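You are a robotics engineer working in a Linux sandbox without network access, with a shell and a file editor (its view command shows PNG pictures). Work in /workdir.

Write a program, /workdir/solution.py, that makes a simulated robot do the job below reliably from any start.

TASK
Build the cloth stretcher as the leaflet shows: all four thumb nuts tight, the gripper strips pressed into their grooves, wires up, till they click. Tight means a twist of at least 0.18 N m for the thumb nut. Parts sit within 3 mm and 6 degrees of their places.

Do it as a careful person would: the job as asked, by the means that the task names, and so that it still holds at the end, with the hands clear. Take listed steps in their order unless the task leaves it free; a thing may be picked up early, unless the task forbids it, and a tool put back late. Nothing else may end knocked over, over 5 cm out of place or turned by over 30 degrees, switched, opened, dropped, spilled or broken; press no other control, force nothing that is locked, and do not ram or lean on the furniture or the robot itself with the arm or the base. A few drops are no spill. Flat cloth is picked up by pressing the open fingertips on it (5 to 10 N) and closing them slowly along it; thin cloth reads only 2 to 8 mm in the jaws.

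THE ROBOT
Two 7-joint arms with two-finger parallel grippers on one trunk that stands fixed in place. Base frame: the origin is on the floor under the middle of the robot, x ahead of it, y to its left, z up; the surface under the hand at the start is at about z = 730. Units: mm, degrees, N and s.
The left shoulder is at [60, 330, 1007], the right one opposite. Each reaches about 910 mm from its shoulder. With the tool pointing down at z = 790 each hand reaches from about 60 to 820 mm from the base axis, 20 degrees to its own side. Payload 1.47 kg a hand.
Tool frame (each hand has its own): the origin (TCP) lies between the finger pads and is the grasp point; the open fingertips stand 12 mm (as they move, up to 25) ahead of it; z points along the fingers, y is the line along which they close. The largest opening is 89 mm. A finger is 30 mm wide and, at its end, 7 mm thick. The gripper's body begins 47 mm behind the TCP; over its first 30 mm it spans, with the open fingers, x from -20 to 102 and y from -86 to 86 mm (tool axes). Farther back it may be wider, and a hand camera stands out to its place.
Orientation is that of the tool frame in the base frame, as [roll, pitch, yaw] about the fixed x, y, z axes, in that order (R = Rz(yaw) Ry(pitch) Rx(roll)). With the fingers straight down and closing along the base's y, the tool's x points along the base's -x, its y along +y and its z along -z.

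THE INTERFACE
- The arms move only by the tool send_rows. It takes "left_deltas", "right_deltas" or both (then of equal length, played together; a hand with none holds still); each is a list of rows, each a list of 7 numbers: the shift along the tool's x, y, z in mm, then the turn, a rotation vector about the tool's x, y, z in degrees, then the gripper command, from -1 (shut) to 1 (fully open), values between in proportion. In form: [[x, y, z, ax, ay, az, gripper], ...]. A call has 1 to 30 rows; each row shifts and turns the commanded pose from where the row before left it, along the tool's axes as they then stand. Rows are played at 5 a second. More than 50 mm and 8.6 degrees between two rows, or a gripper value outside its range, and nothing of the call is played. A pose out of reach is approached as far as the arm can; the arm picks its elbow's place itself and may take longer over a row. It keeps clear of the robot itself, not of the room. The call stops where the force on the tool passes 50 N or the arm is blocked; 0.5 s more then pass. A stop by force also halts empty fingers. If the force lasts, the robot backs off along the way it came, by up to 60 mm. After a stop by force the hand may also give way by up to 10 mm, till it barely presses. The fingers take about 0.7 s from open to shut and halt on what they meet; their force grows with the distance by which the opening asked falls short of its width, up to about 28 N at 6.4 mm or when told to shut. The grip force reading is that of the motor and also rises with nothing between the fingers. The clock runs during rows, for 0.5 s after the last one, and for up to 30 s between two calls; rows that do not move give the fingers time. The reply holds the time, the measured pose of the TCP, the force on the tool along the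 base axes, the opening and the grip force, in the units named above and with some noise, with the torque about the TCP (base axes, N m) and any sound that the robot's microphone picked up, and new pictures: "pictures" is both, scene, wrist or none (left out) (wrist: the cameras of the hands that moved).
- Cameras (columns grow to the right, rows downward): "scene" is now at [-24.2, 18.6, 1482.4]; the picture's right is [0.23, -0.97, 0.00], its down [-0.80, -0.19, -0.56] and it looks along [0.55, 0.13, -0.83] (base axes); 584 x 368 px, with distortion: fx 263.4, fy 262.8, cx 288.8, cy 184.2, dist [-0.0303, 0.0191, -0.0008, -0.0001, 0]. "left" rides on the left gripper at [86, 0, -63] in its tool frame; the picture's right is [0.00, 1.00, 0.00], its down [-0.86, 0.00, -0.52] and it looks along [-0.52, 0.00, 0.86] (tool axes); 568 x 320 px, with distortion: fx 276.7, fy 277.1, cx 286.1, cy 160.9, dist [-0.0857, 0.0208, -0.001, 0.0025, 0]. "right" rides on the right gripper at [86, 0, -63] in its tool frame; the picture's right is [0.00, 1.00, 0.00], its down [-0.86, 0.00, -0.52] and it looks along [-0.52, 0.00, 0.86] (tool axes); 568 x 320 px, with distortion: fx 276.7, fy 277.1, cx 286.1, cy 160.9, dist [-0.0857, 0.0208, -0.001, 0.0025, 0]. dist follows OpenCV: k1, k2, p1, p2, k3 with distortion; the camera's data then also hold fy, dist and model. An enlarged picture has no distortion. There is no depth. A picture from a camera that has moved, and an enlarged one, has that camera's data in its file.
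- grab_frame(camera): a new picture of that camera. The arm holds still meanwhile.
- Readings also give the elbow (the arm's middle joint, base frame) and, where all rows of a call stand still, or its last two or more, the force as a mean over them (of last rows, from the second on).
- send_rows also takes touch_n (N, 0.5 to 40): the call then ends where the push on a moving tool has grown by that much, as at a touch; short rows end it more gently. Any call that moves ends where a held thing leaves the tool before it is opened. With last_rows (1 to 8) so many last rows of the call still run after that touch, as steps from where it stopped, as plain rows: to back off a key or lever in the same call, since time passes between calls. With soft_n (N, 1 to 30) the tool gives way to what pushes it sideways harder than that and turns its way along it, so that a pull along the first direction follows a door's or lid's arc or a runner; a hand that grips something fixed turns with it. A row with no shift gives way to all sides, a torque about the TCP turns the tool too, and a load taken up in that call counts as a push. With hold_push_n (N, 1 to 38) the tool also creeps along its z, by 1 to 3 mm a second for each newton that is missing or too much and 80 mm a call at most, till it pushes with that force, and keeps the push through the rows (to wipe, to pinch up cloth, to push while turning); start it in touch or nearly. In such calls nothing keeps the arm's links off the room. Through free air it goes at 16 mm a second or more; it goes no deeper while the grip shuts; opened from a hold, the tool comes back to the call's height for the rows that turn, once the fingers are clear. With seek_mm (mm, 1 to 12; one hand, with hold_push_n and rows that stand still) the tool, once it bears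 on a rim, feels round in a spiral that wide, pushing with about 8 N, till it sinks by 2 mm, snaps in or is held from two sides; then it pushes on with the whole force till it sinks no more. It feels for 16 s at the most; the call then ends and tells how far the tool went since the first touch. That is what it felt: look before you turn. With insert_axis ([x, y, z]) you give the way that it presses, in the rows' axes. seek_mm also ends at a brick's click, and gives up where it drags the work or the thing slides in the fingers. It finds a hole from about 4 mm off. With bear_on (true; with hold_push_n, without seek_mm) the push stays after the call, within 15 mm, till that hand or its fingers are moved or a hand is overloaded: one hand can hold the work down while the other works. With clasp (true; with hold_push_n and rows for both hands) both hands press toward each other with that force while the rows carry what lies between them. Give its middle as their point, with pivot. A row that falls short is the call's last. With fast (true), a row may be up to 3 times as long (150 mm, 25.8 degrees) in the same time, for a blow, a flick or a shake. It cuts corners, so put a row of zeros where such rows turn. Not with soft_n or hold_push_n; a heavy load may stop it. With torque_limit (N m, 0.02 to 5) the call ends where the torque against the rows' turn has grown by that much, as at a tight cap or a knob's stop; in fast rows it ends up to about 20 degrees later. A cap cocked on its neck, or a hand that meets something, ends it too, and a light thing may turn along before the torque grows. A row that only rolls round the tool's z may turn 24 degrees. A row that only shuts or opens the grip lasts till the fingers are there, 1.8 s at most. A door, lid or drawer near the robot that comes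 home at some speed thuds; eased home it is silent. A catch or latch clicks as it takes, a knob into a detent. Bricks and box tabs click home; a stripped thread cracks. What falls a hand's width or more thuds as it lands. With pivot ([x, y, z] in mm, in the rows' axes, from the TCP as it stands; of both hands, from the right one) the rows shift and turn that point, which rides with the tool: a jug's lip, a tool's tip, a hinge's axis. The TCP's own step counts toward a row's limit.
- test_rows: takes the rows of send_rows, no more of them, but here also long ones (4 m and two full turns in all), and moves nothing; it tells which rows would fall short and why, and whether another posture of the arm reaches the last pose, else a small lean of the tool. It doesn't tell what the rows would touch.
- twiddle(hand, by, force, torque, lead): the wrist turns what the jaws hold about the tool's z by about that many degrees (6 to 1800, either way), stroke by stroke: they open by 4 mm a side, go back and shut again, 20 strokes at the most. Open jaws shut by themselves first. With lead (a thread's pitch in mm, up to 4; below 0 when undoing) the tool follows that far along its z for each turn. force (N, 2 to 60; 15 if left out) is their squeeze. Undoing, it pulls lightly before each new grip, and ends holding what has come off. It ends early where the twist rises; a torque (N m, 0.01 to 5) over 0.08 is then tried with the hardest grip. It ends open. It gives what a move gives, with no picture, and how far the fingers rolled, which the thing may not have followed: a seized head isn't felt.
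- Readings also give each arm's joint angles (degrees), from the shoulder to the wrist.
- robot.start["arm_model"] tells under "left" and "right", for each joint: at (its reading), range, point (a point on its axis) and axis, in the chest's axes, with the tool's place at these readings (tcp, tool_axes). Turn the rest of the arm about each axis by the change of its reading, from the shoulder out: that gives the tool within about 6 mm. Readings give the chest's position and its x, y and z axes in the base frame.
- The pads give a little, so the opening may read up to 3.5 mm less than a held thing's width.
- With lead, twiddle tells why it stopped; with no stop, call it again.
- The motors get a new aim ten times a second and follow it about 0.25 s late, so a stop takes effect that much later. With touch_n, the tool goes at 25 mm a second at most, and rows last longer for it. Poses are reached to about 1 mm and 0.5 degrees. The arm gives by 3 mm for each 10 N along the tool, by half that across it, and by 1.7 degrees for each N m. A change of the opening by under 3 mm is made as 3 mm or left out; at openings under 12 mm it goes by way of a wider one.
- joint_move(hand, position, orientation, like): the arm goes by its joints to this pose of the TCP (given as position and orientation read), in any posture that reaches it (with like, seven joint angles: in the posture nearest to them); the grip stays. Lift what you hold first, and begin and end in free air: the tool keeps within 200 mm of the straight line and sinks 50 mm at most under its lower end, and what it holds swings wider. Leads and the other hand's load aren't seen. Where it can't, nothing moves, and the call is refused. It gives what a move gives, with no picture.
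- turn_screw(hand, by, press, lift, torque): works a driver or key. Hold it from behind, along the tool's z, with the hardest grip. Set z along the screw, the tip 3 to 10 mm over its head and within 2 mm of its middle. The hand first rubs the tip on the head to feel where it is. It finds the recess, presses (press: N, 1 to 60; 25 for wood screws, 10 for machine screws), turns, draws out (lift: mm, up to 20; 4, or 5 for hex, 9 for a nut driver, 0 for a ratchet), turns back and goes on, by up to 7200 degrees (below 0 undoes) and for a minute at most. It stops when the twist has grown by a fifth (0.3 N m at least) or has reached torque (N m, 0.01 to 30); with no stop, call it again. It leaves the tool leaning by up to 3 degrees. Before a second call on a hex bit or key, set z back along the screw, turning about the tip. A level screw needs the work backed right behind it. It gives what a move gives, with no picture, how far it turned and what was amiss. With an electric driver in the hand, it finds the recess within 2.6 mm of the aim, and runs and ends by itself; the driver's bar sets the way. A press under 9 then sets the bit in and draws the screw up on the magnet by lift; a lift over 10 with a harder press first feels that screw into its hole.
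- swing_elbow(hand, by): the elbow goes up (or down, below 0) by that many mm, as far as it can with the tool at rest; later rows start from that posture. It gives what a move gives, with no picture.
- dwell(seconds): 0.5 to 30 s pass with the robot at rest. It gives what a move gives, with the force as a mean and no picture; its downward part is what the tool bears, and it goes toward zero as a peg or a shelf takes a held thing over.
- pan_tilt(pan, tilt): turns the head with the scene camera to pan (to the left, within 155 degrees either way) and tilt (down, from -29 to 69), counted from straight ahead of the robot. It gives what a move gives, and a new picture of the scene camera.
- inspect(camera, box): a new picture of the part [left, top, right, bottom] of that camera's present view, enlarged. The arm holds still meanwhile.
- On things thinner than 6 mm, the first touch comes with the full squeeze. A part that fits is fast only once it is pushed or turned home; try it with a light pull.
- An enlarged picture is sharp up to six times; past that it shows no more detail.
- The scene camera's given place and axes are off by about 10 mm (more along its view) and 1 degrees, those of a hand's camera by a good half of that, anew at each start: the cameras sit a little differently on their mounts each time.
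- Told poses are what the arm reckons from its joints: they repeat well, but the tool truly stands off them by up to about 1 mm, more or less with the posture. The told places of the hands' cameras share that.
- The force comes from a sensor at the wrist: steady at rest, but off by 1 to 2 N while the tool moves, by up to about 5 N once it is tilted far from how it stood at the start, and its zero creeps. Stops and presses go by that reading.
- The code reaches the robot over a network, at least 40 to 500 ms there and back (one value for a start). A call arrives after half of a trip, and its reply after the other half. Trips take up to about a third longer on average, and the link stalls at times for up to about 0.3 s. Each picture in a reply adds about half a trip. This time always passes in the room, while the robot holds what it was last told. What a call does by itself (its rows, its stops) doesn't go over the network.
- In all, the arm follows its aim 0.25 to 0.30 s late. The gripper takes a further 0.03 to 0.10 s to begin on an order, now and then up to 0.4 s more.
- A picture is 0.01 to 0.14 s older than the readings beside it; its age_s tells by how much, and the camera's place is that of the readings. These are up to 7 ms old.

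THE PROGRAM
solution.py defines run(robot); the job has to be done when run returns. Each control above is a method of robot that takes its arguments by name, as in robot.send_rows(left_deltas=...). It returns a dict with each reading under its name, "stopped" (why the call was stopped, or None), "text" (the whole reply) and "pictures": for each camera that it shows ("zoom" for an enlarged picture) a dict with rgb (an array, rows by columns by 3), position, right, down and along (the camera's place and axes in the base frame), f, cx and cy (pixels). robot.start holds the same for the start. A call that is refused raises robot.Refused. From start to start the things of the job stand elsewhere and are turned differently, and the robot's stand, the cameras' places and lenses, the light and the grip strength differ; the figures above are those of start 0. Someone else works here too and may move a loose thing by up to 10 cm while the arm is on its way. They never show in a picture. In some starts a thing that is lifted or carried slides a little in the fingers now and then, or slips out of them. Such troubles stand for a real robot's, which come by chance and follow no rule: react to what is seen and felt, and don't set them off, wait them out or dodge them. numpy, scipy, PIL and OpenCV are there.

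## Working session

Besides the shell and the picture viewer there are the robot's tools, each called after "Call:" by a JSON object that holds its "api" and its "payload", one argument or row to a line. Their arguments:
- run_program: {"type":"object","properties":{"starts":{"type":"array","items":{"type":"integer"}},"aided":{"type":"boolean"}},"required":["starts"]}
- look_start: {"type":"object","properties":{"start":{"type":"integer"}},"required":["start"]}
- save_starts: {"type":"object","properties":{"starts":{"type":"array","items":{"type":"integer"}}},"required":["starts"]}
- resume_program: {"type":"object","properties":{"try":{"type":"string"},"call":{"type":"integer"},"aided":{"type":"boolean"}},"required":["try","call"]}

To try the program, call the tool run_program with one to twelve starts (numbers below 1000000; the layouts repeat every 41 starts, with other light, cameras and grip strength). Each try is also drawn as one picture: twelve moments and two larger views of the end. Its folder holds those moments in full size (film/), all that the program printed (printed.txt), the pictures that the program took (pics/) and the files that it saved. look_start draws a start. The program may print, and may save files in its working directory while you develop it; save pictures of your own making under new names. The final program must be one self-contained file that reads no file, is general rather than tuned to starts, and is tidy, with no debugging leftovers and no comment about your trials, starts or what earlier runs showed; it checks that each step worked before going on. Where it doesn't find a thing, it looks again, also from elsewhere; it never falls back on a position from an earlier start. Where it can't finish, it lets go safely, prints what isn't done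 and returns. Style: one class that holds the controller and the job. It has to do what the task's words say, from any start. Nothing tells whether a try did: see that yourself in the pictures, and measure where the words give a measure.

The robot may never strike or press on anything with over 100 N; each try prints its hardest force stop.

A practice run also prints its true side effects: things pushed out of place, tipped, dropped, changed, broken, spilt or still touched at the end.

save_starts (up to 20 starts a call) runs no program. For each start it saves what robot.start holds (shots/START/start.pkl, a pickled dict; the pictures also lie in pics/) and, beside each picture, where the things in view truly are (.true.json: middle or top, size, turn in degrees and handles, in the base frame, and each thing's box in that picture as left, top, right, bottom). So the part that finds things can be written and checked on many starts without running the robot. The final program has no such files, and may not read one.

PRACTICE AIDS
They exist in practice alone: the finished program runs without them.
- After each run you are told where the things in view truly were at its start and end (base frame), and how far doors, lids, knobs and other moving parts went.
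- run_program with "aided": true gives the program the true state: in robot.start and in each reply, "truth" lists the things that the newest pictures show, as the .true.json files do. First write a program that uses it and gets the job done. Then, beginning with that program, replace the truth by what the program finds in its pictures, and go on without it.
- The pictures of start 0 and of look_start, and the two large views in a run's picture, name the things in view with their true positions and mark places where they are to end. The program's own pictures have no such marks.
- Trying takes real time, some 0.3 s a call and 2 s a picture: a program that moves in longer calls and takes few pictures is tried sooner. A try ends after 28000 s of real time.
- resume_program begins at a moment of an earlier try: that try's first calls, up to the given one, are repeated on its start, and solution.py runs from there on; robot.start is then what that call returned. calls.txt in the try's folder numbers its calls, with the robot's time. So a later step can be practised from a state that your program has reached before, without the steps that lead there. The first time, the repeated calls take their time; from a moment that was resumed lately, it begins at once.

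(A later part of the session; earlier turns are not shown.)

View /tmp/a.png

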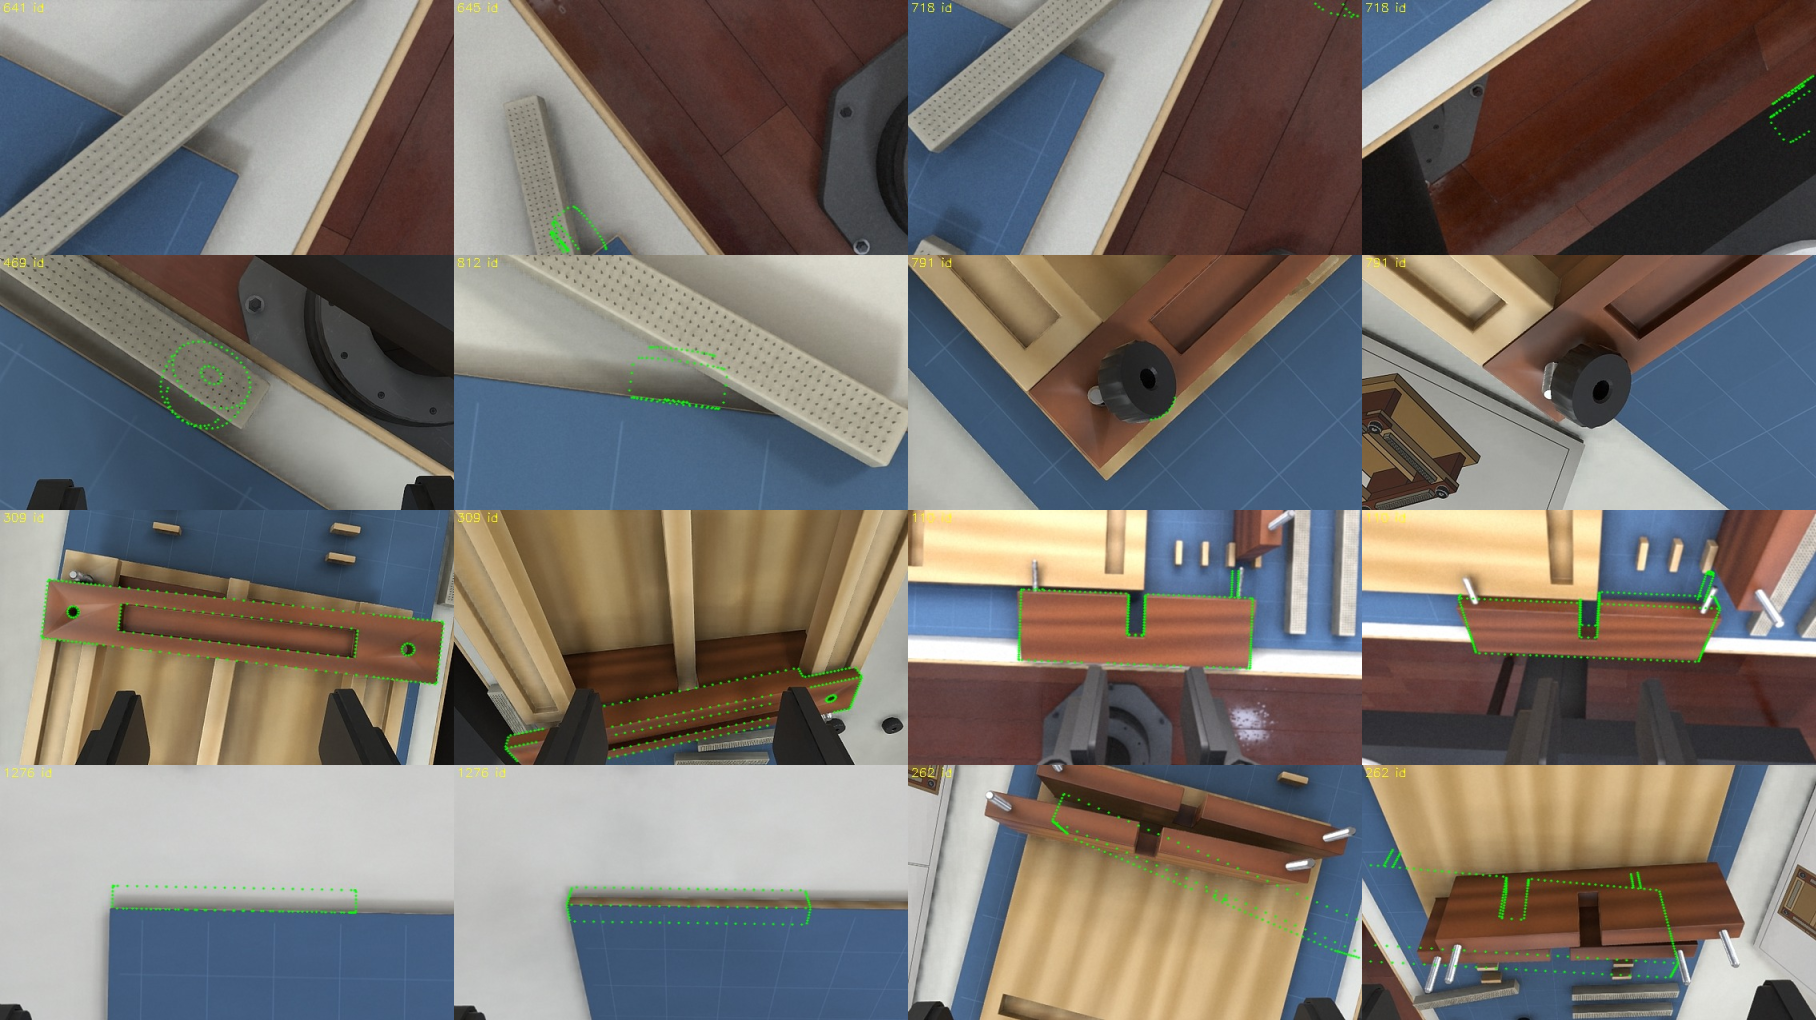

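```bash
cd /workdir && wc src/*.py && cat src/00_head.py src/10_class.py
```

```text
   374   2669  18032 src/00_head.py
   279   1660  14301 src/10_class.py
   217   1587  13978 src/20_see.py
   424   3321  28124 src/30_find.py
   340   2645  21359 src/40_pick.py
   247   1798  14732 src/50_build.py
    51    349   3317 src/60_fasten.py
    77    302   3275 src/70_run.py
  2009  14331 117118 total
"""Builds the cloth stretcher: cheeks, brace, cross rails, side rails, thumb nuts, gripper strips.

Lengths are in mm, angles in degrees, poses are 4 x 4 matrices. A part's own frame has its origin in the
middle of its underside, x along its length and z up.
"""
import collections
import contextlib
import functools
import itertools
from types import SimpleNamespace as Record

import cv2
import numpy as np
from scipy.spatial.transform import Rotation

HANDS = ('left', 'right')
OTHER = {'left': 'right', 'right': 'left'}
SIDE = {'left': 1, 'right': -1}
UP = np.array([0., 0., 1.])
Spot = collections.namedtuple('Spot', 'pose match aloft', defaults=(1., False))
Plan = collections.namedtuple('Plan', 'hand grasp opening cost askew', defaults=(0., 0., np.eye(4)))


# ---------------------------------------------------------------- geometry

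def shift(x=0., y=0., z=0.):
    pose = np.eye(4)
    pose[:3, 3] = x, y, z
    return pose


def turn(x=0., y=0., z=0.):
    pose = np.eye(4)
    pose[:3, :3] = cv2.Rodrigues(np.radians([x, y, z], dtype=float))[0]
    return pose


def frame(axes, origin):
    pose = np.eye(4)
    pose[:3, :3], pose[:3, 3] = axes, origin
    return pose


def inverse(pose):
    return frame(pose[:3, :3].T, -pose[:3, :3].T @ pose[:3, 3])


def apply(pose, points):
    return np.asarray(points, float) @ pose[:3, :3].T + pose[:3, 3]


def rotation_of(pose):
    return np.degrees(Rotation.from_matrix(pose[:3, :3]).as_rotvec())


def heading(vector):
    return float(np.degrees(np.arctan2(vector[1], vector[0])))


def wrap(angle, period=360):
    return (angle + period / 2) % period - period / 2


def norm(vector):
    return float(np.linalg.norm(vector))


def unit(vector):
    return vector / np.maximum(np.linalg.norm(vector, axis=-1, keepdims=True), 1e-9)


def ramp(value, zero, one):
    return np.clip((value - zero) / (one - zero), 0, 1)


def angle_between(a, b):
    return float(np.degrees(np.arccos(np.clip(unit(a) @ unit(b), -1, 1))))


def swing(a, b):
    """The smallest turn that takes direction a to direction b."""
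    return turn(*unit(np.cross(a, b)) * angle_between(a, b))


def apart(a, b):
    """Distance and angle between two poses."""
    return norm(a[:3, 3] - b[:3, 3]), norm(rotation_of(inverse(a) @ b))


def nudged(pose, step):
    """The pose shifted and turned about its own origin, along its parent's axes."""
    return frame(turn(*step[3:])[:3, :3] @ pose[:3, :3], pose[:3, 3] + step[:3])


def blend(a, b, share):
    return nudged(a, share * np.r_[b[:3, 3] - a[:3, 3], rotation_of(b @ inverse(a))])


def boxes(*spans):
    """Boxes from (x0, x1, y0, y1, z0, z1), as an array of lower and upper corners."""
    return np.sort(np.array(spans, float).reshape(-1, 3, 2), axis=2).transpose(0, 2, 1)


def inside(points, spans):
    return ((points[:, None] > spans[:, 0]) & (points[:, None] < spans[:, 1])).all(2).any(1)


def placed(*posed_boxes):
    """Middles, axes and half sizes of the boxes of several (pose, boxes) pairs."""
    return (np.concatenate([apply(pose, b.mean(1)) for pose, b in posed_boxes]),
            np.concatenate([np.broadcast_to(pose[:3, :3], (len(b), 3, 3)) for pose, b in posed_boxes]),
            np.concatenate([(b[:, 1] - b[:, 0]) / 2 for _, b in posed_boxes]))


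def lowest(pose, spans):
    middle, axes, half = placed((pose, spans))
    return float((middle[:, 2] - (abs(axes[:, 2]) * half).sum(1)).min())


def corners(part):
    """The corners of a loose part's outer box."""
    return apply(part.pose, list(itertools.product(*zip(part.shape.bulk.min((0, 1)), part.shape.bulk.max((0, 1))))))


def gap(first, second, far=60.):
    """The least separation between two sets of placed boxes; below 0 where they overlap."""
    (ca, ra, ha), (cb, rb, hb) = first, second
    ea, eb = (np.einsum('nij,nj->ni', abs(r), h) for r, h in ((ra, ha), (rb, hb)))
    i, j = np.nonzero((abs(ca[:, None] - cb) - ea[:, None] - eb).max(2) < far)
    if not len(i):
        return far
    a, b = ra[i].transpose(0, 2, 1), rb[j].transpose(0, 2, 1)
    axes = np.concatenate([a, b, unit(np.cross(a[:, :, None], b[:, None]).reshape(-1, 9, 3))], axis=1)
    span = (abs(axes @ ra[i]) @ ha[i, :, None] + abs(axes @ rb[j]) @ hb[j, :, None])[..., 0]
    free = abs(axes @ (cb[j] - ca[i])[..., None])[..., 0] - span
    return min(far, float(np.where(span > 1e-3, free, -1e3).max(1).min()))


def hidden(points, eye, solids):
    """Which points lie behind one of the placed boxes, seen from the eye."""
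    middle, axes, half = solids
    start = np.einsum('bi,bij->bj', eye - middle, axes)
    ray = (points - eye) @ axes
    ray = np.where(abs(ray) < 1e-6, 1e-6, ray)
    half = (half - .2)[:, None]
    low, high = (-half - start[:, None]) / ray, (half - start[:, None]) / ray
    enter, leave = np.minimum(low, high).max(2), np.maximum(low, high).min(2)
    return ((enter < leave) & (enter < 1) & (leave > 0)).any(0)


# ---------------------------------------------------------------- the kit and the gripper

def make_shape(size, colour, solid, rings=(), posts=(), round_body=False):
    """A part's model: boxes, rings (x, z, radius, facing, rim) and upright posts (x, z0, z1, radius)."""
    points, tangents = [np.zeros((0, 3))], [np.zeros((0, 3))]
    for box, axis in itertools.product([] if round_body else solid, range(3)):
        u, v = (axis + 1) % 3, (axis + 2) % 3
        length = box[1, axis] - box[0, axis]
        count = int(np.clip(length / 2, 3, 10 + length / 9))
        for a, b in itertools.product(box[:, u], box[:, v]):
            line = np.zeros((count, 3))
            line[:, axis], line[:, u], line[:, v] = box[0, axis] + length * (np.arange(count) + .5) / count, a, b
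            line = line[sum(inside(line + du * np.eye(3)[u] + dv * np.eye(3)[v], solid) for du in (-.05, .05) for dv in (-.05, .05)) == 1]
            points.append(line)
            tangents.append(np.tile(np.eye(3)[axis], (len(line), 1)))
    bulk = solid
    if posts and not round_body:
        bulk = np.concatenate([solid, boxes(*[(x - r, x + r, -r, r, z0, z1) for x, z0, z1, r in posts])])
    if round_body:
        bulk = boxes((-size[0] / 2, size[0] / 2, -size[1] / 2, size[1] / 2, 0, size[2]))
    filling = np.random.default_rng(0).uniform(solid.min((0, 1)), solid.max((0, 1)), (250, 3))
    return Record(size=np.array(size, float), colour=colour, solid=solid, bulk=bulk, rings=rings, posts=posts, filling=filling[inside(filling, solid)],
                  points=np.concatenate(points), tangents=np.concatenate(tangents), middle=np.array([0, 0, size[2] / 2]))


def rail_boxes(lap_low, lap_high):
    return boxes((-81.5, 81.5, -18, 18, 0, 13), (-81.5, 81.5, 8.5, 18, 13, 18), (-81.5, 81.5, -18, -8.5, 13, 18),
                 *[(s * 70.6, s * 81.5, -8.5, 8.5, 13, 18) for s in (-1, 1)],
                 *[(s * 81.5, s * 118, -18, 18, lap_low, lap_high) for s in (-1, 1)])


def holes(low, high):
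    return [(x, z, 3.45, facing, False) for x in (-100, 100) for z, facing in ((low, -1), (high, 1))]


SHAPES = {
    'base': make_shape((260, 260, 18), 'pale', boxes(
        (-130, 130, -130, 130, 0, 8), (-130, 130, -90.5, 90.5, 8, 18),
        *[(-130, 130, s * 109.5, s * 130, 8, 18) for s in (-1, 1)],
        *[(s * 115.5, s * 130, t * 90.5, t * 109.5, 8, 18) for s in (-1, 1) for t in (-1, 1)])),
    'cheek': make_shape((230, 18, 70), 'brown', boxes(
        (-115, 115, -9, 9, 0, 28.5), *[(s * 8.5, s * 115, -9, 9, 28.5, 70) for s in (-1, 1)]),
        rings=[(x, 100, 2.3, 1, False) for x in (-100, 100)], posts=[(x, 70, 100, 3) for x in (-100, 100)]),
    'brace': make_shape((250, 16, 36), 'pale', boxes(
        (-125, 125, -8, 8, 18.2, 36), (-90.5, 90.5, -8, 8, 0, 18.2), *[(s * 109.8, s * 125, -8, 8, 0, 18.2) for s in (-1, 1)])),
    'cross rail': make_shape((236, 36, 18), 'pale', rail_boxes(0, 9), rings=holes(0, 9)),
    'side rail': make_shape((236, 36, 18), 'brown', rail_boxes(9, 18), rings=holes(9, 18)),
    'nut': make_shape((26, 26, 14), 'black', boxes(
        (-8.3, 8.3, -8.3, 8.3, 4, 13), (-11, 11, -4.5, 4.5, 4, 13), (-4.5, 4.5, -11, 11, 4, 13), (-6, 6, -6, 6, 1, 4)),
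        rings=[(0, 13.8, 12.3, 1, True), (0, 3.3, 12.3, -1, True), (0, 0, 9.2, -1, True), (0, 13.2, 3.3, 1, False), (0, .8, 3.3, -1, False)],
        posts=[(0, 3, 14, 12.8)], round_body=True),
    'strip': make_shape((140, 16, 13), 'grey', boxes((-70, 70, -8, 8, 0, 13))),
    'mat': make_shape((350, 900, 8), 'blue', boxes((-175, 175, -450, 450, 0, 8))),
}
TABLE_TOP, STANDS = boxes((-205, 400, -900, 590, -50, 200)), (-178, -232)
CHEEK_STANDS = boxes(*[(x - 13, x + 13, y + s * 9.5, y + s * 16, 8, 20) for x in (-80, 80) for y in STANDS for s in (-1, 1)])

# The leaflet in a frame at the middle of its foot: its bulk, and spots on it with and without a drawing.
LEAFLET = boxes(*[(.53 * z - 4, 195, -214, 214, z, z + 34) for z in range(0, 270, 34)])
DRAWN = apply(turn(y=28), [(0, y, z) for z, row in ((222, (151, 51, -50, -150)), (134, (151, 51, -50)), (52, (100, -100))) for y in row])
BLANK = apply(turn(y=28), [(0, y, z) for z, row in ((222, (100, 0, -100)), (180, (151, 51, -50)), (134, (100, 0, -150)),
                                                    (52, (170, 30, -40, -160))) for y in row])

# The leaflet's steps: each kind of part with its places in the base's frame, whose x runs along the slots.
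PLACES = {
    'cheek': [shift(0, y, 8) for y in (100, -100)],
    'brace': [shift(0, 0, 18.7) @ turn(z=90)],
    'cross rail': [shift(x, 0, 78) @ turn(z=90) for x in (100, -100)],
    'side rail': [shift(0, y, 78) for y in (100, -100)],
    'nut': [shift(x, y, 96) for x in (100, -100) for y in (100, -100)],
    'strip': [shift(x, 0, 90.5) @ turn(z=90) for x in (100, -100)] + [shift(0, y, 90.5) for y in (100, -100)],
}
SEARCH_ORDER = 'cheek', 'side rail', 'cross rail', 'brace', 'strip', 'nut'
FINISHED = boxes((-130, 130, -130, 130, 0, 18), (-118, 118, -118, 118, 18, 110))

# How each kind is held: spots along it and heights of the fingertips over its underside. How it goes in: its slope, and as heights
# over its place, where it enters, meets the rim that sets its ends, is levelled and may be let go. Last, the kinds that take it.
HOLDS = {kind: Record(spots=spots, heights=heights, slope=slope, depth=depth, rim=rim, level=level, home=home, seats=seats)
         for kind, spots, heights, slope, (depth, rim, level, home), seats in (
    ('cheek', (-26, 26, -55, 55), (35,), 1.6, (10, 10, 4.5, 2.5), ()),
    ('brace', (0, -28, 28, -55, 55), (15, 10, 22), 1.6, (60, 18, 12.5, 2.5), ('cheek',)),
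    ('cross rail', (0, -25, 25, -55, 55), (3, 6, 9), 1.6, (30, 30, 21, 2.5), ('cheek',)),
    ('side rail', (0, -25, 25, -55, 55), (3, 6, 9), 1.6, (21, 21, 4.5, 2.5), ('cheek',)),
    ('nut', (0,), (2.5, 4.5, 7, 10), 0, (12, 12, 12, 9), ('side rail',)),
    ('strip', (0, -20, 20, -40, 40), (7, 3), .9, (5.5, 5.5, 4.5, 3.6), ('cross rail', 'side rail')))}

THREAD_PITCH, TIGHT, HARDEST_PRESS = 1., .3, 36.
WIRY = .016
OPEN = 89.
WRIST_BACK, WRIST_OUT = 247., 76.
UPPER_ARM, FOREARM, FOREARM_KINK = 297.7, 351.2, 12.75
REST_JOINTS = [-55, -15, 0, 125, 0, 70, 0]
GIVE = np.array([.15, .15, .3, 1.7, 1.7, 1.7])
FINGERS_DOWN = turn(x=180)
SIGHT_LINES = [UP] + [(turn(z=bearing) @ turn(y=tilt))[:3, 2] for tilt in (14, 28, 42) for bearing in range(0, 360, 45)]


def elbow_for(wrist):
    """Where the raised elbow is for a wrist; both from the shoulder."""
    along = unit(wrist)
    out = min((UPPER_ARM ** 2 - FOREARM ** 2 + wrist @ wrist) / (2 * norm(wrist)), UPPER_ARM)
    return out * along + unit(UP - along[2] * along) * np.sqrt(max(UPPER_ARM ** 2 - out ** 2, 0))


def limb(start, end):
    """The pose and box of an arm's link between two points."""
    return shift(*start) @ swing(UP + 1e-6, end - start), boxes((-45, 45, -45, 45, 0, norm(end - start)))


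def fingertip(width):
    """How far the fingertips stand ahead of the TCP at this opening."""
    return float(np.sqrt(54.7 ** 2 - (width / 2 - 9) ** 2)) - 29.8


def gripper_boxes(width):
    """Two boxes for the fingers' ends, then the rest of the hand with its camera and the wrist."""
    inner, tip = width / 2, fingertip(width)
    spans = [(-16, 16, s * inner, s * (inner + 7), tip - 42, tip) for s in (-1, 1)]
    for s in (-1, 1):
        spans += [(-10, 10, s * inner, s * (inner + 14), tip - 42, tip - 8),
                  (-15, 15, s * min(inner, 14), s * (inner + 20), -47, tip - 34),
                  (-8, 8, s * 20, s * (55 + .36 * width), -88, tip - 52)]
    return boxes(*spans, (-28, 28, -53, 53, -90, -46), (-40, 40, -53, 53, -160, -90), (-58, -30, -18, 18, -120, -80),
                 (30, 114, -22, 22, -125, -58), (-60, 60, -60, 60, -300, -160))


def outline(shape, eye):
    """Points and tangents of the edges that may show from the eye, in the part's frame."""
    points, tangents = [shape.points], [shape.tangents]
    for x, z, radius, facing, rim in shape.rings:
        angles = np.linspace(0, 2 * np.pi, 40 if rim else 14, endpoint=False)
        out = np.c_[np.cos(angles), np.sin(angles), 0 * angles]
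        ring = radius * out + (x, 0, z)
        seen = ((eye[2] - z) * facing > 0) | (rim & (((eye - ring) * out).sum(1) > 0))
        points.append(ring[seen])
        tangents.append(np.cross(UP, out)[seen])
    for x, low, high, radius in shape.posts:
        sight = eye - (x, 0, (low + high) / 2)
        if norm(sight[:2]) > max(1.5 * radius, .2 * abs(sight[2])):
            out = unit(sight * (1, 1, 0))
            back = radius / norm(sight[:2])
            for s in (-1, 1):
                side = back * out + s * np.sqrt(1 - back ** 2) * np.cross(UP, out)
                points.append(radius * side + (x, 0, 0) + np.linspace(low + 2, high - 2, int((high - low) / 2.5))[:, None] * UP)
                tangents.append(np.tile(UP, (len(points[-1]), 1)))
    return np.concatenate(points), np.concatenate(tangents)


# ---------------------------------------------------------------- pictures

def told_camera(picture):
    u, _, v = np.linalg.svd(np.array([picture['right'], picture['down'], picture['along']], float).T)
    return frame(u @ v, picture['position'])


def project(picture, points):
    """Pixels of points given in the camera's frame; those behind or far beside it land far outside."""
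    x, y = np.clip(points[..., :2] / np.maximum(points[..., 2:], 1e-3), -2, 2).reshape(-1, 2).T
    if 'dist' in picture:
        k1, k2, p1, p2, k3 = picture['dist']
        r2 = x * x + y * y
        radial = 1 + r2 * (k1 + r2 * (k2 + r2 * k3))
        x, y = x * radial + 2 * p1 * x * y + p2 * (r2 + 2 * x * x), y * radial + p1 * (r2 + 2 * y * y) + 2 * p2 * x * y
    pixels = np.c_[x * picture['f'] + picture['cx'], y * picture.get('fy', picture['f']) + picture['cy']]
< truncated lines 325-375 >
...p) + 3)
    line = pixels[:, None] + offsets[:, None] * normals[:, None]
    aside = (normals[:, ::-1] * (1, -1))[:, None] * 1.2 * 1.5 ** level
    profile = sum(sample(view.cache[level], line + k * aside) for k in (-1, 0, 1)) / 3
    slope = np.linalg.norm(profile[:, 2:] - profile[:, :-2], axis=2)
    before, middle, after = slope[:, :-2], slope[:, 1:-1], slope[:, 2:]
    peak = (middle >= before) & (middle > after)
    fine = .5 * (before - after) / np.minimum(before - 2 * middle + after, -1e-9)
    return offsets[2:-2] + step * np.where(peak, fine, 0), peak * middle / (np.linalg.norm(profile[:, 2:-2], axis=2) + 70), step


class Trouble(Exception):
    """A step did not work out; the job looks again and retries."""


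class StretcherJob:

    def __init__(self, robot):
        self.robot = robot
        self.reading = dict(robot.start)
        self.shoulder = {hand: np.array(robot.start['chest position']) + np.array(robot.start['arm_model'][hand]['point'][1])
                         for hand in HANDS}
        self.grip = {hand: 1. for hand in HANDS}
        self.held = {hand: None for hand in HANDS}
        self.aim = {hand: self.tool(hand) for hand in HANDS}
        self.unloaded = {hand: self.wrench(hand) for hand in HANDS}
        self.told_mount = {'scene': np.eye(4)}
        self.mount = {camera: Record(pose=np.eye(4), kind='error') for camera in (*HANDS, 'scene')}
        self.white = {}
        self.base = self.mat = None
        self.parts = []
        self.fixtures = []
        self.mirages = []
        self.setbacks = []
        self.dead_ends = []
        self.scene_pose = None
        self.table = 730.
        self.parked = {hand: placed(*self.whole_arm(hand, self.rest_pose(hand), 25)) for hand in HANDS}

    # ------------------------------------------------------------ readings and rows

    def call(self, control, **arguments):
        try:
            reply = getattr(self.robot, control)(**arguments)
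        except self.robot.Refused as refusal:
            raise Trouble(f'{control} was refused: {refusal}')
        self.reading.update(reply)
        if 'hand' in arguments:
            self.aim[arguments['hand']] = self.tool(arguments['hand'])
        return reply

    def tool(self, hand):
        axes = Rotation.from_euler('xyz', self.reading[hand + '_orientation'], degrees=True).as_matrix()
        return frame(axes, self.reading[hand + '_position'])

    def width(self, hand):
        return self.reading[hand + '_grip_width']

    def wrench(self, hand):
        return np.r_[self.reading[hand + '_ft_force'], self.reading[hand + '_torque']]

    def load(self, hand):
        """Force and torque on the tool beyond those it last had in free air."""
        return self.wrench(hand) - self.unloaded[hand]

    def still(self, hand, count=1):
        return [[0.] * 6 + [self.grip[hand]]] * count

    def rows(self, hand, path, pace, ease=True):
        """Rows along a list of poses, with at most pace (mm, degrees) in each."""
        marks = np.r_[0, np.cumsum([max(np.divide(apart(a, b), pace)) + 1e-9 for a, b in zip(path, path[1:])])]
        count = int(np.ceil(marks[-1] + (1 if ease and marks[-1] > .5 else 0)))
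        steps = np.ones(count)
        if ease and count > 2:
            steps[[0, -1]] = .5
        rows, last = [], path[0]
        for mark in np.cumsum(steps) / steps.sum() * marks[-1]:
            k = min(np.searchsorted(marks, mark), len(path) - 1)
            pose = blend(path[k - 1], path[k], (mark - marks[k - 1]) / (marks[k] - marks[k - 1]))
            step = inverse(last) @ pose
            rows.append([*step[:3, 3].tolist(), *rotation_of(step).tolist(), self.grip[hand]])
            last = pose
        return rows

    def send(self, hand, rows, **options):
        for first in range(0, len(rows), 30):
            reply = self.call('send_rows', **{hand + '_deltas': rows[first:first + 30]}, **options)
            self.follow(hand, rows[first:first + 30], reply['stopped'], options.get('fast'))
            if reply['stopped']:
                break
        self.check_load(hand)
        return reply

    def follow(self, hand, rows, stopped, in_air):
        """Keeps track of the commanded pose, which the arm meets only roughly and leaves under a load."""
        if in_air and not stopped:
            self.unloaded[hand] = self.wrench(hand)
        felt, poses = nudged(self.tool(hand), -GIVE * self.load(hand)), [self.aim[hand]]
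        for row in rows:
            start, end = poses[-1], poses[-1] @ shift(*row[:3]) @ turn(*row[3:6])
            poses += [blend(start, end, share) for share in ((.25, .5, .75, 1) if stopped else (1,))]
        told = min(poses, key=lambda pose: norm((pose - felt)[:3, 3])) if stopped else poses[-1]
        shares = ramp(np.array(apart(told, felt)), np.array([.7, .35]), np.array([1.5, .75]))
        self.aim[hand] = blend(told, felt, np.repeat(.3 + .7 * shares, 3))

    def line(self, hand, goal, pace=(25, 6), **options):
        """A straight move; returns the reply."""
        return self.send(hand, self.rows(hand, [self.aim[hand], goal], pace) + self.still(hand), **options)

    def set_jaws(self, hand, width):
        self.grip[hand] = float(np.clip(2 * width / OPEN - 1, -1, 1))
        return self.send(hand, self.still(hand))

    # ------------------------------------------------------------ reach and clearance

    def polar(self, hand, pose):
        """Radius and bearing from the shoulder, height, lean (two numbers) and the wrist's twist."""
        out = pose[:3, 3] - self.shoulder[hand]
        local = turn(z=-heading(out)) @ pose
        lean = swing(-UP, local[:3, 2])
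        return np.r_[norm(out[:2]), heading(out), pose[2, 3], rotation_of(lean)[:2], heading((inverse(lean) @ local)[:3, 0])]

    def from_polar(self, hand, polar):
        radius, bearing, height, lean_x, lean_y, twist = polar
        return (shift(*self.shoulder[hand][:2], height) @ turn(z=bearing) @ shift(radius)
                @ turn(lean_x, lean_y) @ turn(z=twist) @ FINGERS_DOWN)

    def wrist(self, hand, pose):
        """Where the wrist is, from the shoulder."""
        along = pose[:3, 2]
        out = pose[:3, 3] - WRIST_BACK * along - self.shoulder[hand]
        bent = unit(out * (1, 1, 0)) + .5 * UP
        return out - WRIST_OUT * unit(bent - along * (bent @ along))

    def wrist_bend(self, hand, pose):
        """How far the tool is bent down and sideways from the forearm, as sines, with the elbow up."""
        wrist = self.wrist(hand, pose)
        forearm = wrist - elbow_for(wrist)
        level = unit(wrist * (1, 1, 0))
        slope = np.arctan2(forearm[2], forearm @ level) - np.radians(FOREARM_KINK)
        return pose[:3, 2] @ (np.sin(slope) * level - np.cos(slope) * UP), pose[:3, 2] @ (-level[1], level[0], 0)

    def strain(self, hand, pose, twist_limit=150):
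        """0 for an easy pose, rising to 1 at the limits of the arm, infinite beyond. Poses that have failed cost more."""
        extension, twist = norm(self.wrist(hand, pose)), abs(self.polar(hand, pose)[5])
        ahead = pose[0, 3] - WRIST_BACK * pose[0, 2]
        shares = (extension - 590) / 52, (215 - extension) / 65, (twist - twist_limit + 40) / 40, (230 - ahead) / 90
        if max(shares) > 1:
            return np.inf
        down, sideways = self.wrist_bend(hand, pose)
        failures = sum(other == hand and (np.array(apart(pose, failed)) < (70, 10)).all() for other, failed in self.dead_ends)
        return sum(max(share, 0) ** 2 for share in shares) + ramp(down, .3, 0) * (.5 + 4 * abs(sideways)) + 2.5 * failures

    def pose_of(self, part, tools=None):
        """Where a part is in the robot's frame; it may be loose, in a hand or on the base."""
        if part.carrier in HANDS:
            return (tools[part.carrier] if tools else self.tool(part.carrier)) @ part.pose
        return self.base.pose @ part.pose if part.carrier == 'base' else part.pose

    def obstacles(self, without=(), extra=()):
        things = [(self.pose_of(part), part.shape.bulk + (0 if part.sure else np.array([[-2], [2]]))) for part in self.parts
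                  if part.carrier not in HANDS and not any(part is other for other in without)]
        floor = boxes((-2000, 2000, -2000, 2000, self.table - 100, self.table))
        return placed((np.eye(4), floor), *things, *extra, *[(f.pose, f.boxes) for f in self.fixtures])

    def elbow(self, hand, pose):
        if pose is None:
            return np.array(self.reading[hand + '_elbow'])
        return self.shoulder[hand] + elbow_for(self.wrist(hand, pose))

    def arm(self, hand, pose=None, room=0.):
        """The hand, the forearm and the load as (pose, boxes) pairs, with room around them; as they stand if no pose is given."""
        elbow, pose, load = self.elbow(hand, pose), self.tool(hand) if pose is None else pose, self.held[hand]
        limbs = [(pose, gripper_boxes(self.width(hand))), limb(pose[:3, 3] - WRIST_BACK * pose[:3, 2], elbow)]
        limbs += [(pose @ load.pose, load.shape.bulk)] if load else []
        return [(where, spans + [[-room], [room]]) for where, spans in limbs]

    def whole_arm(self, hand, pose=None, room=0.):
        """The same with the upper arm and the column under the shoulder."""
        shoulder = self.shoulder[hand]
        limbs = limb(shoulder, self.elbow(hand, pose)), limb(shoulder, shoulder - 260 * UP)
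        return self.arm(hand, pose, room) + [(where, spans + [[-room - 15], [room + 15]]) for where, spans in limbs]

    def clearance(self, hand, pose, obstacles):
        """How far the arm and its load keep from the obstacles."""
        return gap(placed(*self.arm(hand, pose)), obstacles)

    # ------------------------------------------------------------ travel

    def within_reach(self, hand, polar):
        """The polar pose drawn in or pushed out till the arm reaches it."""
        polar = polar.copy()
        for _ in range(60):
            extension = norm(self.wrist(hand, self.from_polar(hand, polar)))
            if 160 < extension < 640:
                break
            polar[0] += -3 if extension > 400 else 3
        return polar

    def route(self, hand, start, goal):
        """Legs of a free path: straight over if possible, else up, across and down."""
        obstacles = self.obstacles(extra=self.whole_arm(OTHER[hand], room=10))
        a, b = self.polar(hand, start), self.polar(hand, goal)
        last_joint = SIDE[hand] * self.reading[hand + '_joint angles'][6]
        a[5] = last_joint + wrap(a[5] - last_joint)
        ends = [self.clearance(hand, pose, obstacles) for pose in (start, goal)]
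        best = None
        higher, lower = max(a[2], b[2]), min(a[2], b[2])
        for height in (None, *np.arange(higher, self.table + 420, 25), *np.arange(higher - 25, lower, -25)):
            corners = [a, b] if height is None else [a, np.r_[a[:2], height, a[3:]], np.r_[b[:2], height, b[3:]], b]
            legs = []
            for p, q in zip(corners, corners[1:]):
                count = int(np.ceil(max(np.abs(q - p) / (15, 1.5, 15, 4, 4, 6))))
                if count:
                    legs.append([self.from_polar(hand, self.within_reach(hand, p + (q - p) * k / count)) for k in range(count + 1)])
            if not legs:
                return [[start, goal]]
            legs[0][0], legs[-1][-1] = start, goal
            worst = 0
            for pose in itertools.chain(*legs):
                wanted = min(22, *[end - 2 + .15 * norm(pose[:3, 3] - p[:3, 3]) for end, p in zip(ends, (start, goal))])
                worst = max(worst, wanted - self.clearance(hand, pose, obstacles))
            if worst <= 0:
                return legs
            if best is None or worst < best[0] - 1:
                best = worst, legs
        return best[1] if best[0] < 14 else None

    def travel(self, hand, goal, optional=False):
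        """Takes the hand to a pose through free air. Toward an optional goal it goes as far as it gets."""
        if goal is None:
            raise Trouble(f'the {hand} hand has no free place to go')
        for attempt in range(1 if optional else 4):
            if attempt == 2 or self.wound_up(hand, goal):
                self.unwind(hand)
            legs = self.route(hand, self.aim[hand], goal)
            if legs:
                rows = [row for leg in legs for row in self.rows(hand, leg, (45, 14) if self.held[hand] else (65, 20))]
                stopped = self.send(hand, rows + self.still(hand), fast=True)['stopped']
                if (np.array(apart(self.tool(hand), goal)) < (2.5, 1.2)).all():
                    return
                if stopped and 'force' in stopped:
                    self.give_up(hand, goal, f'the {hand} hand met something on its way')
        if not optional:
            self.give_up(hand, goal, f'the {hand} hand does not reach its goal')

    def give_up(self, hand, pose, why):
        self.dead_ends.append((hand, pose))
        raise Trouble(why)

    def check_load(self, hand):
        part = self.held[hand]
        if part and self.width(hand) < part.grasp.width - 6:
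            self.held[hand] = None
            self.parts = [other for other in self.parts if other is not part]
            raise Trouble(f'the {part.kind} slipped out of the fingers')

    def wound_up(self, hand, goal):
        """Whether the arm has twisted toward its joints' ends, or carries its elbow too far aside for this goal."""
        joints = np.array(self.reading[hand + '_joint angles'])
        straight = self.wrist_bend(hand, goal)[0] < .35
        return abs(joints[[0, 2, 4]]).max() > 140 or self.elbow_aside(hand) > (70 if straight else 220)

    def elbow_aside(self, hand):
        return norm(self.elbow(hand, None) - self.elbow(hand, self.tool(hand)))

    def rest_pose(self, hand):
        return self.from_polar(hand, (330, 55 * SIDE[hand], self.table + 290, 0, 0, 0))

    def park(self, hand):
        if apart(self.tool(hand), self.rest_pose(hand))[0] > 10:
            self.travel(hand, self.rest_pose(hand))
            if self.elbow_aside(hand) > 70:
                self.unwind(hand)

    def unwind(self, hand):
        """Brings the arm from any posture to its rest, elbow up; a flipped wrist gets there by way of a stretched one."""
        def by_joints(pose):
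            angles = Rotation.from_matrix(pose[:3, :3]).as_euler('xyz', degrees=True)
            with contextlib.suppress(Trouble):
                return self.call('joint_move', hand=hand, position=pose[:3, 3].tolist(), orientation=angles.tolist(), like=REST_JOINTS)

        self.back_off(hand, shift(z=max(0, self.table + 290 - self.tool(hand)[2, 3])) @ self.tool(hand), (45, 8))
        for bearing in (10, -20, 40):
            if by_joints(self.rest_pose(hand)):
                break
            by_joints(self.from_polar(hand, (600, bearing * SIDE[hand], self.table + 420, 0, -80, 0)))
        self.send(hand, self.still(hand))
```

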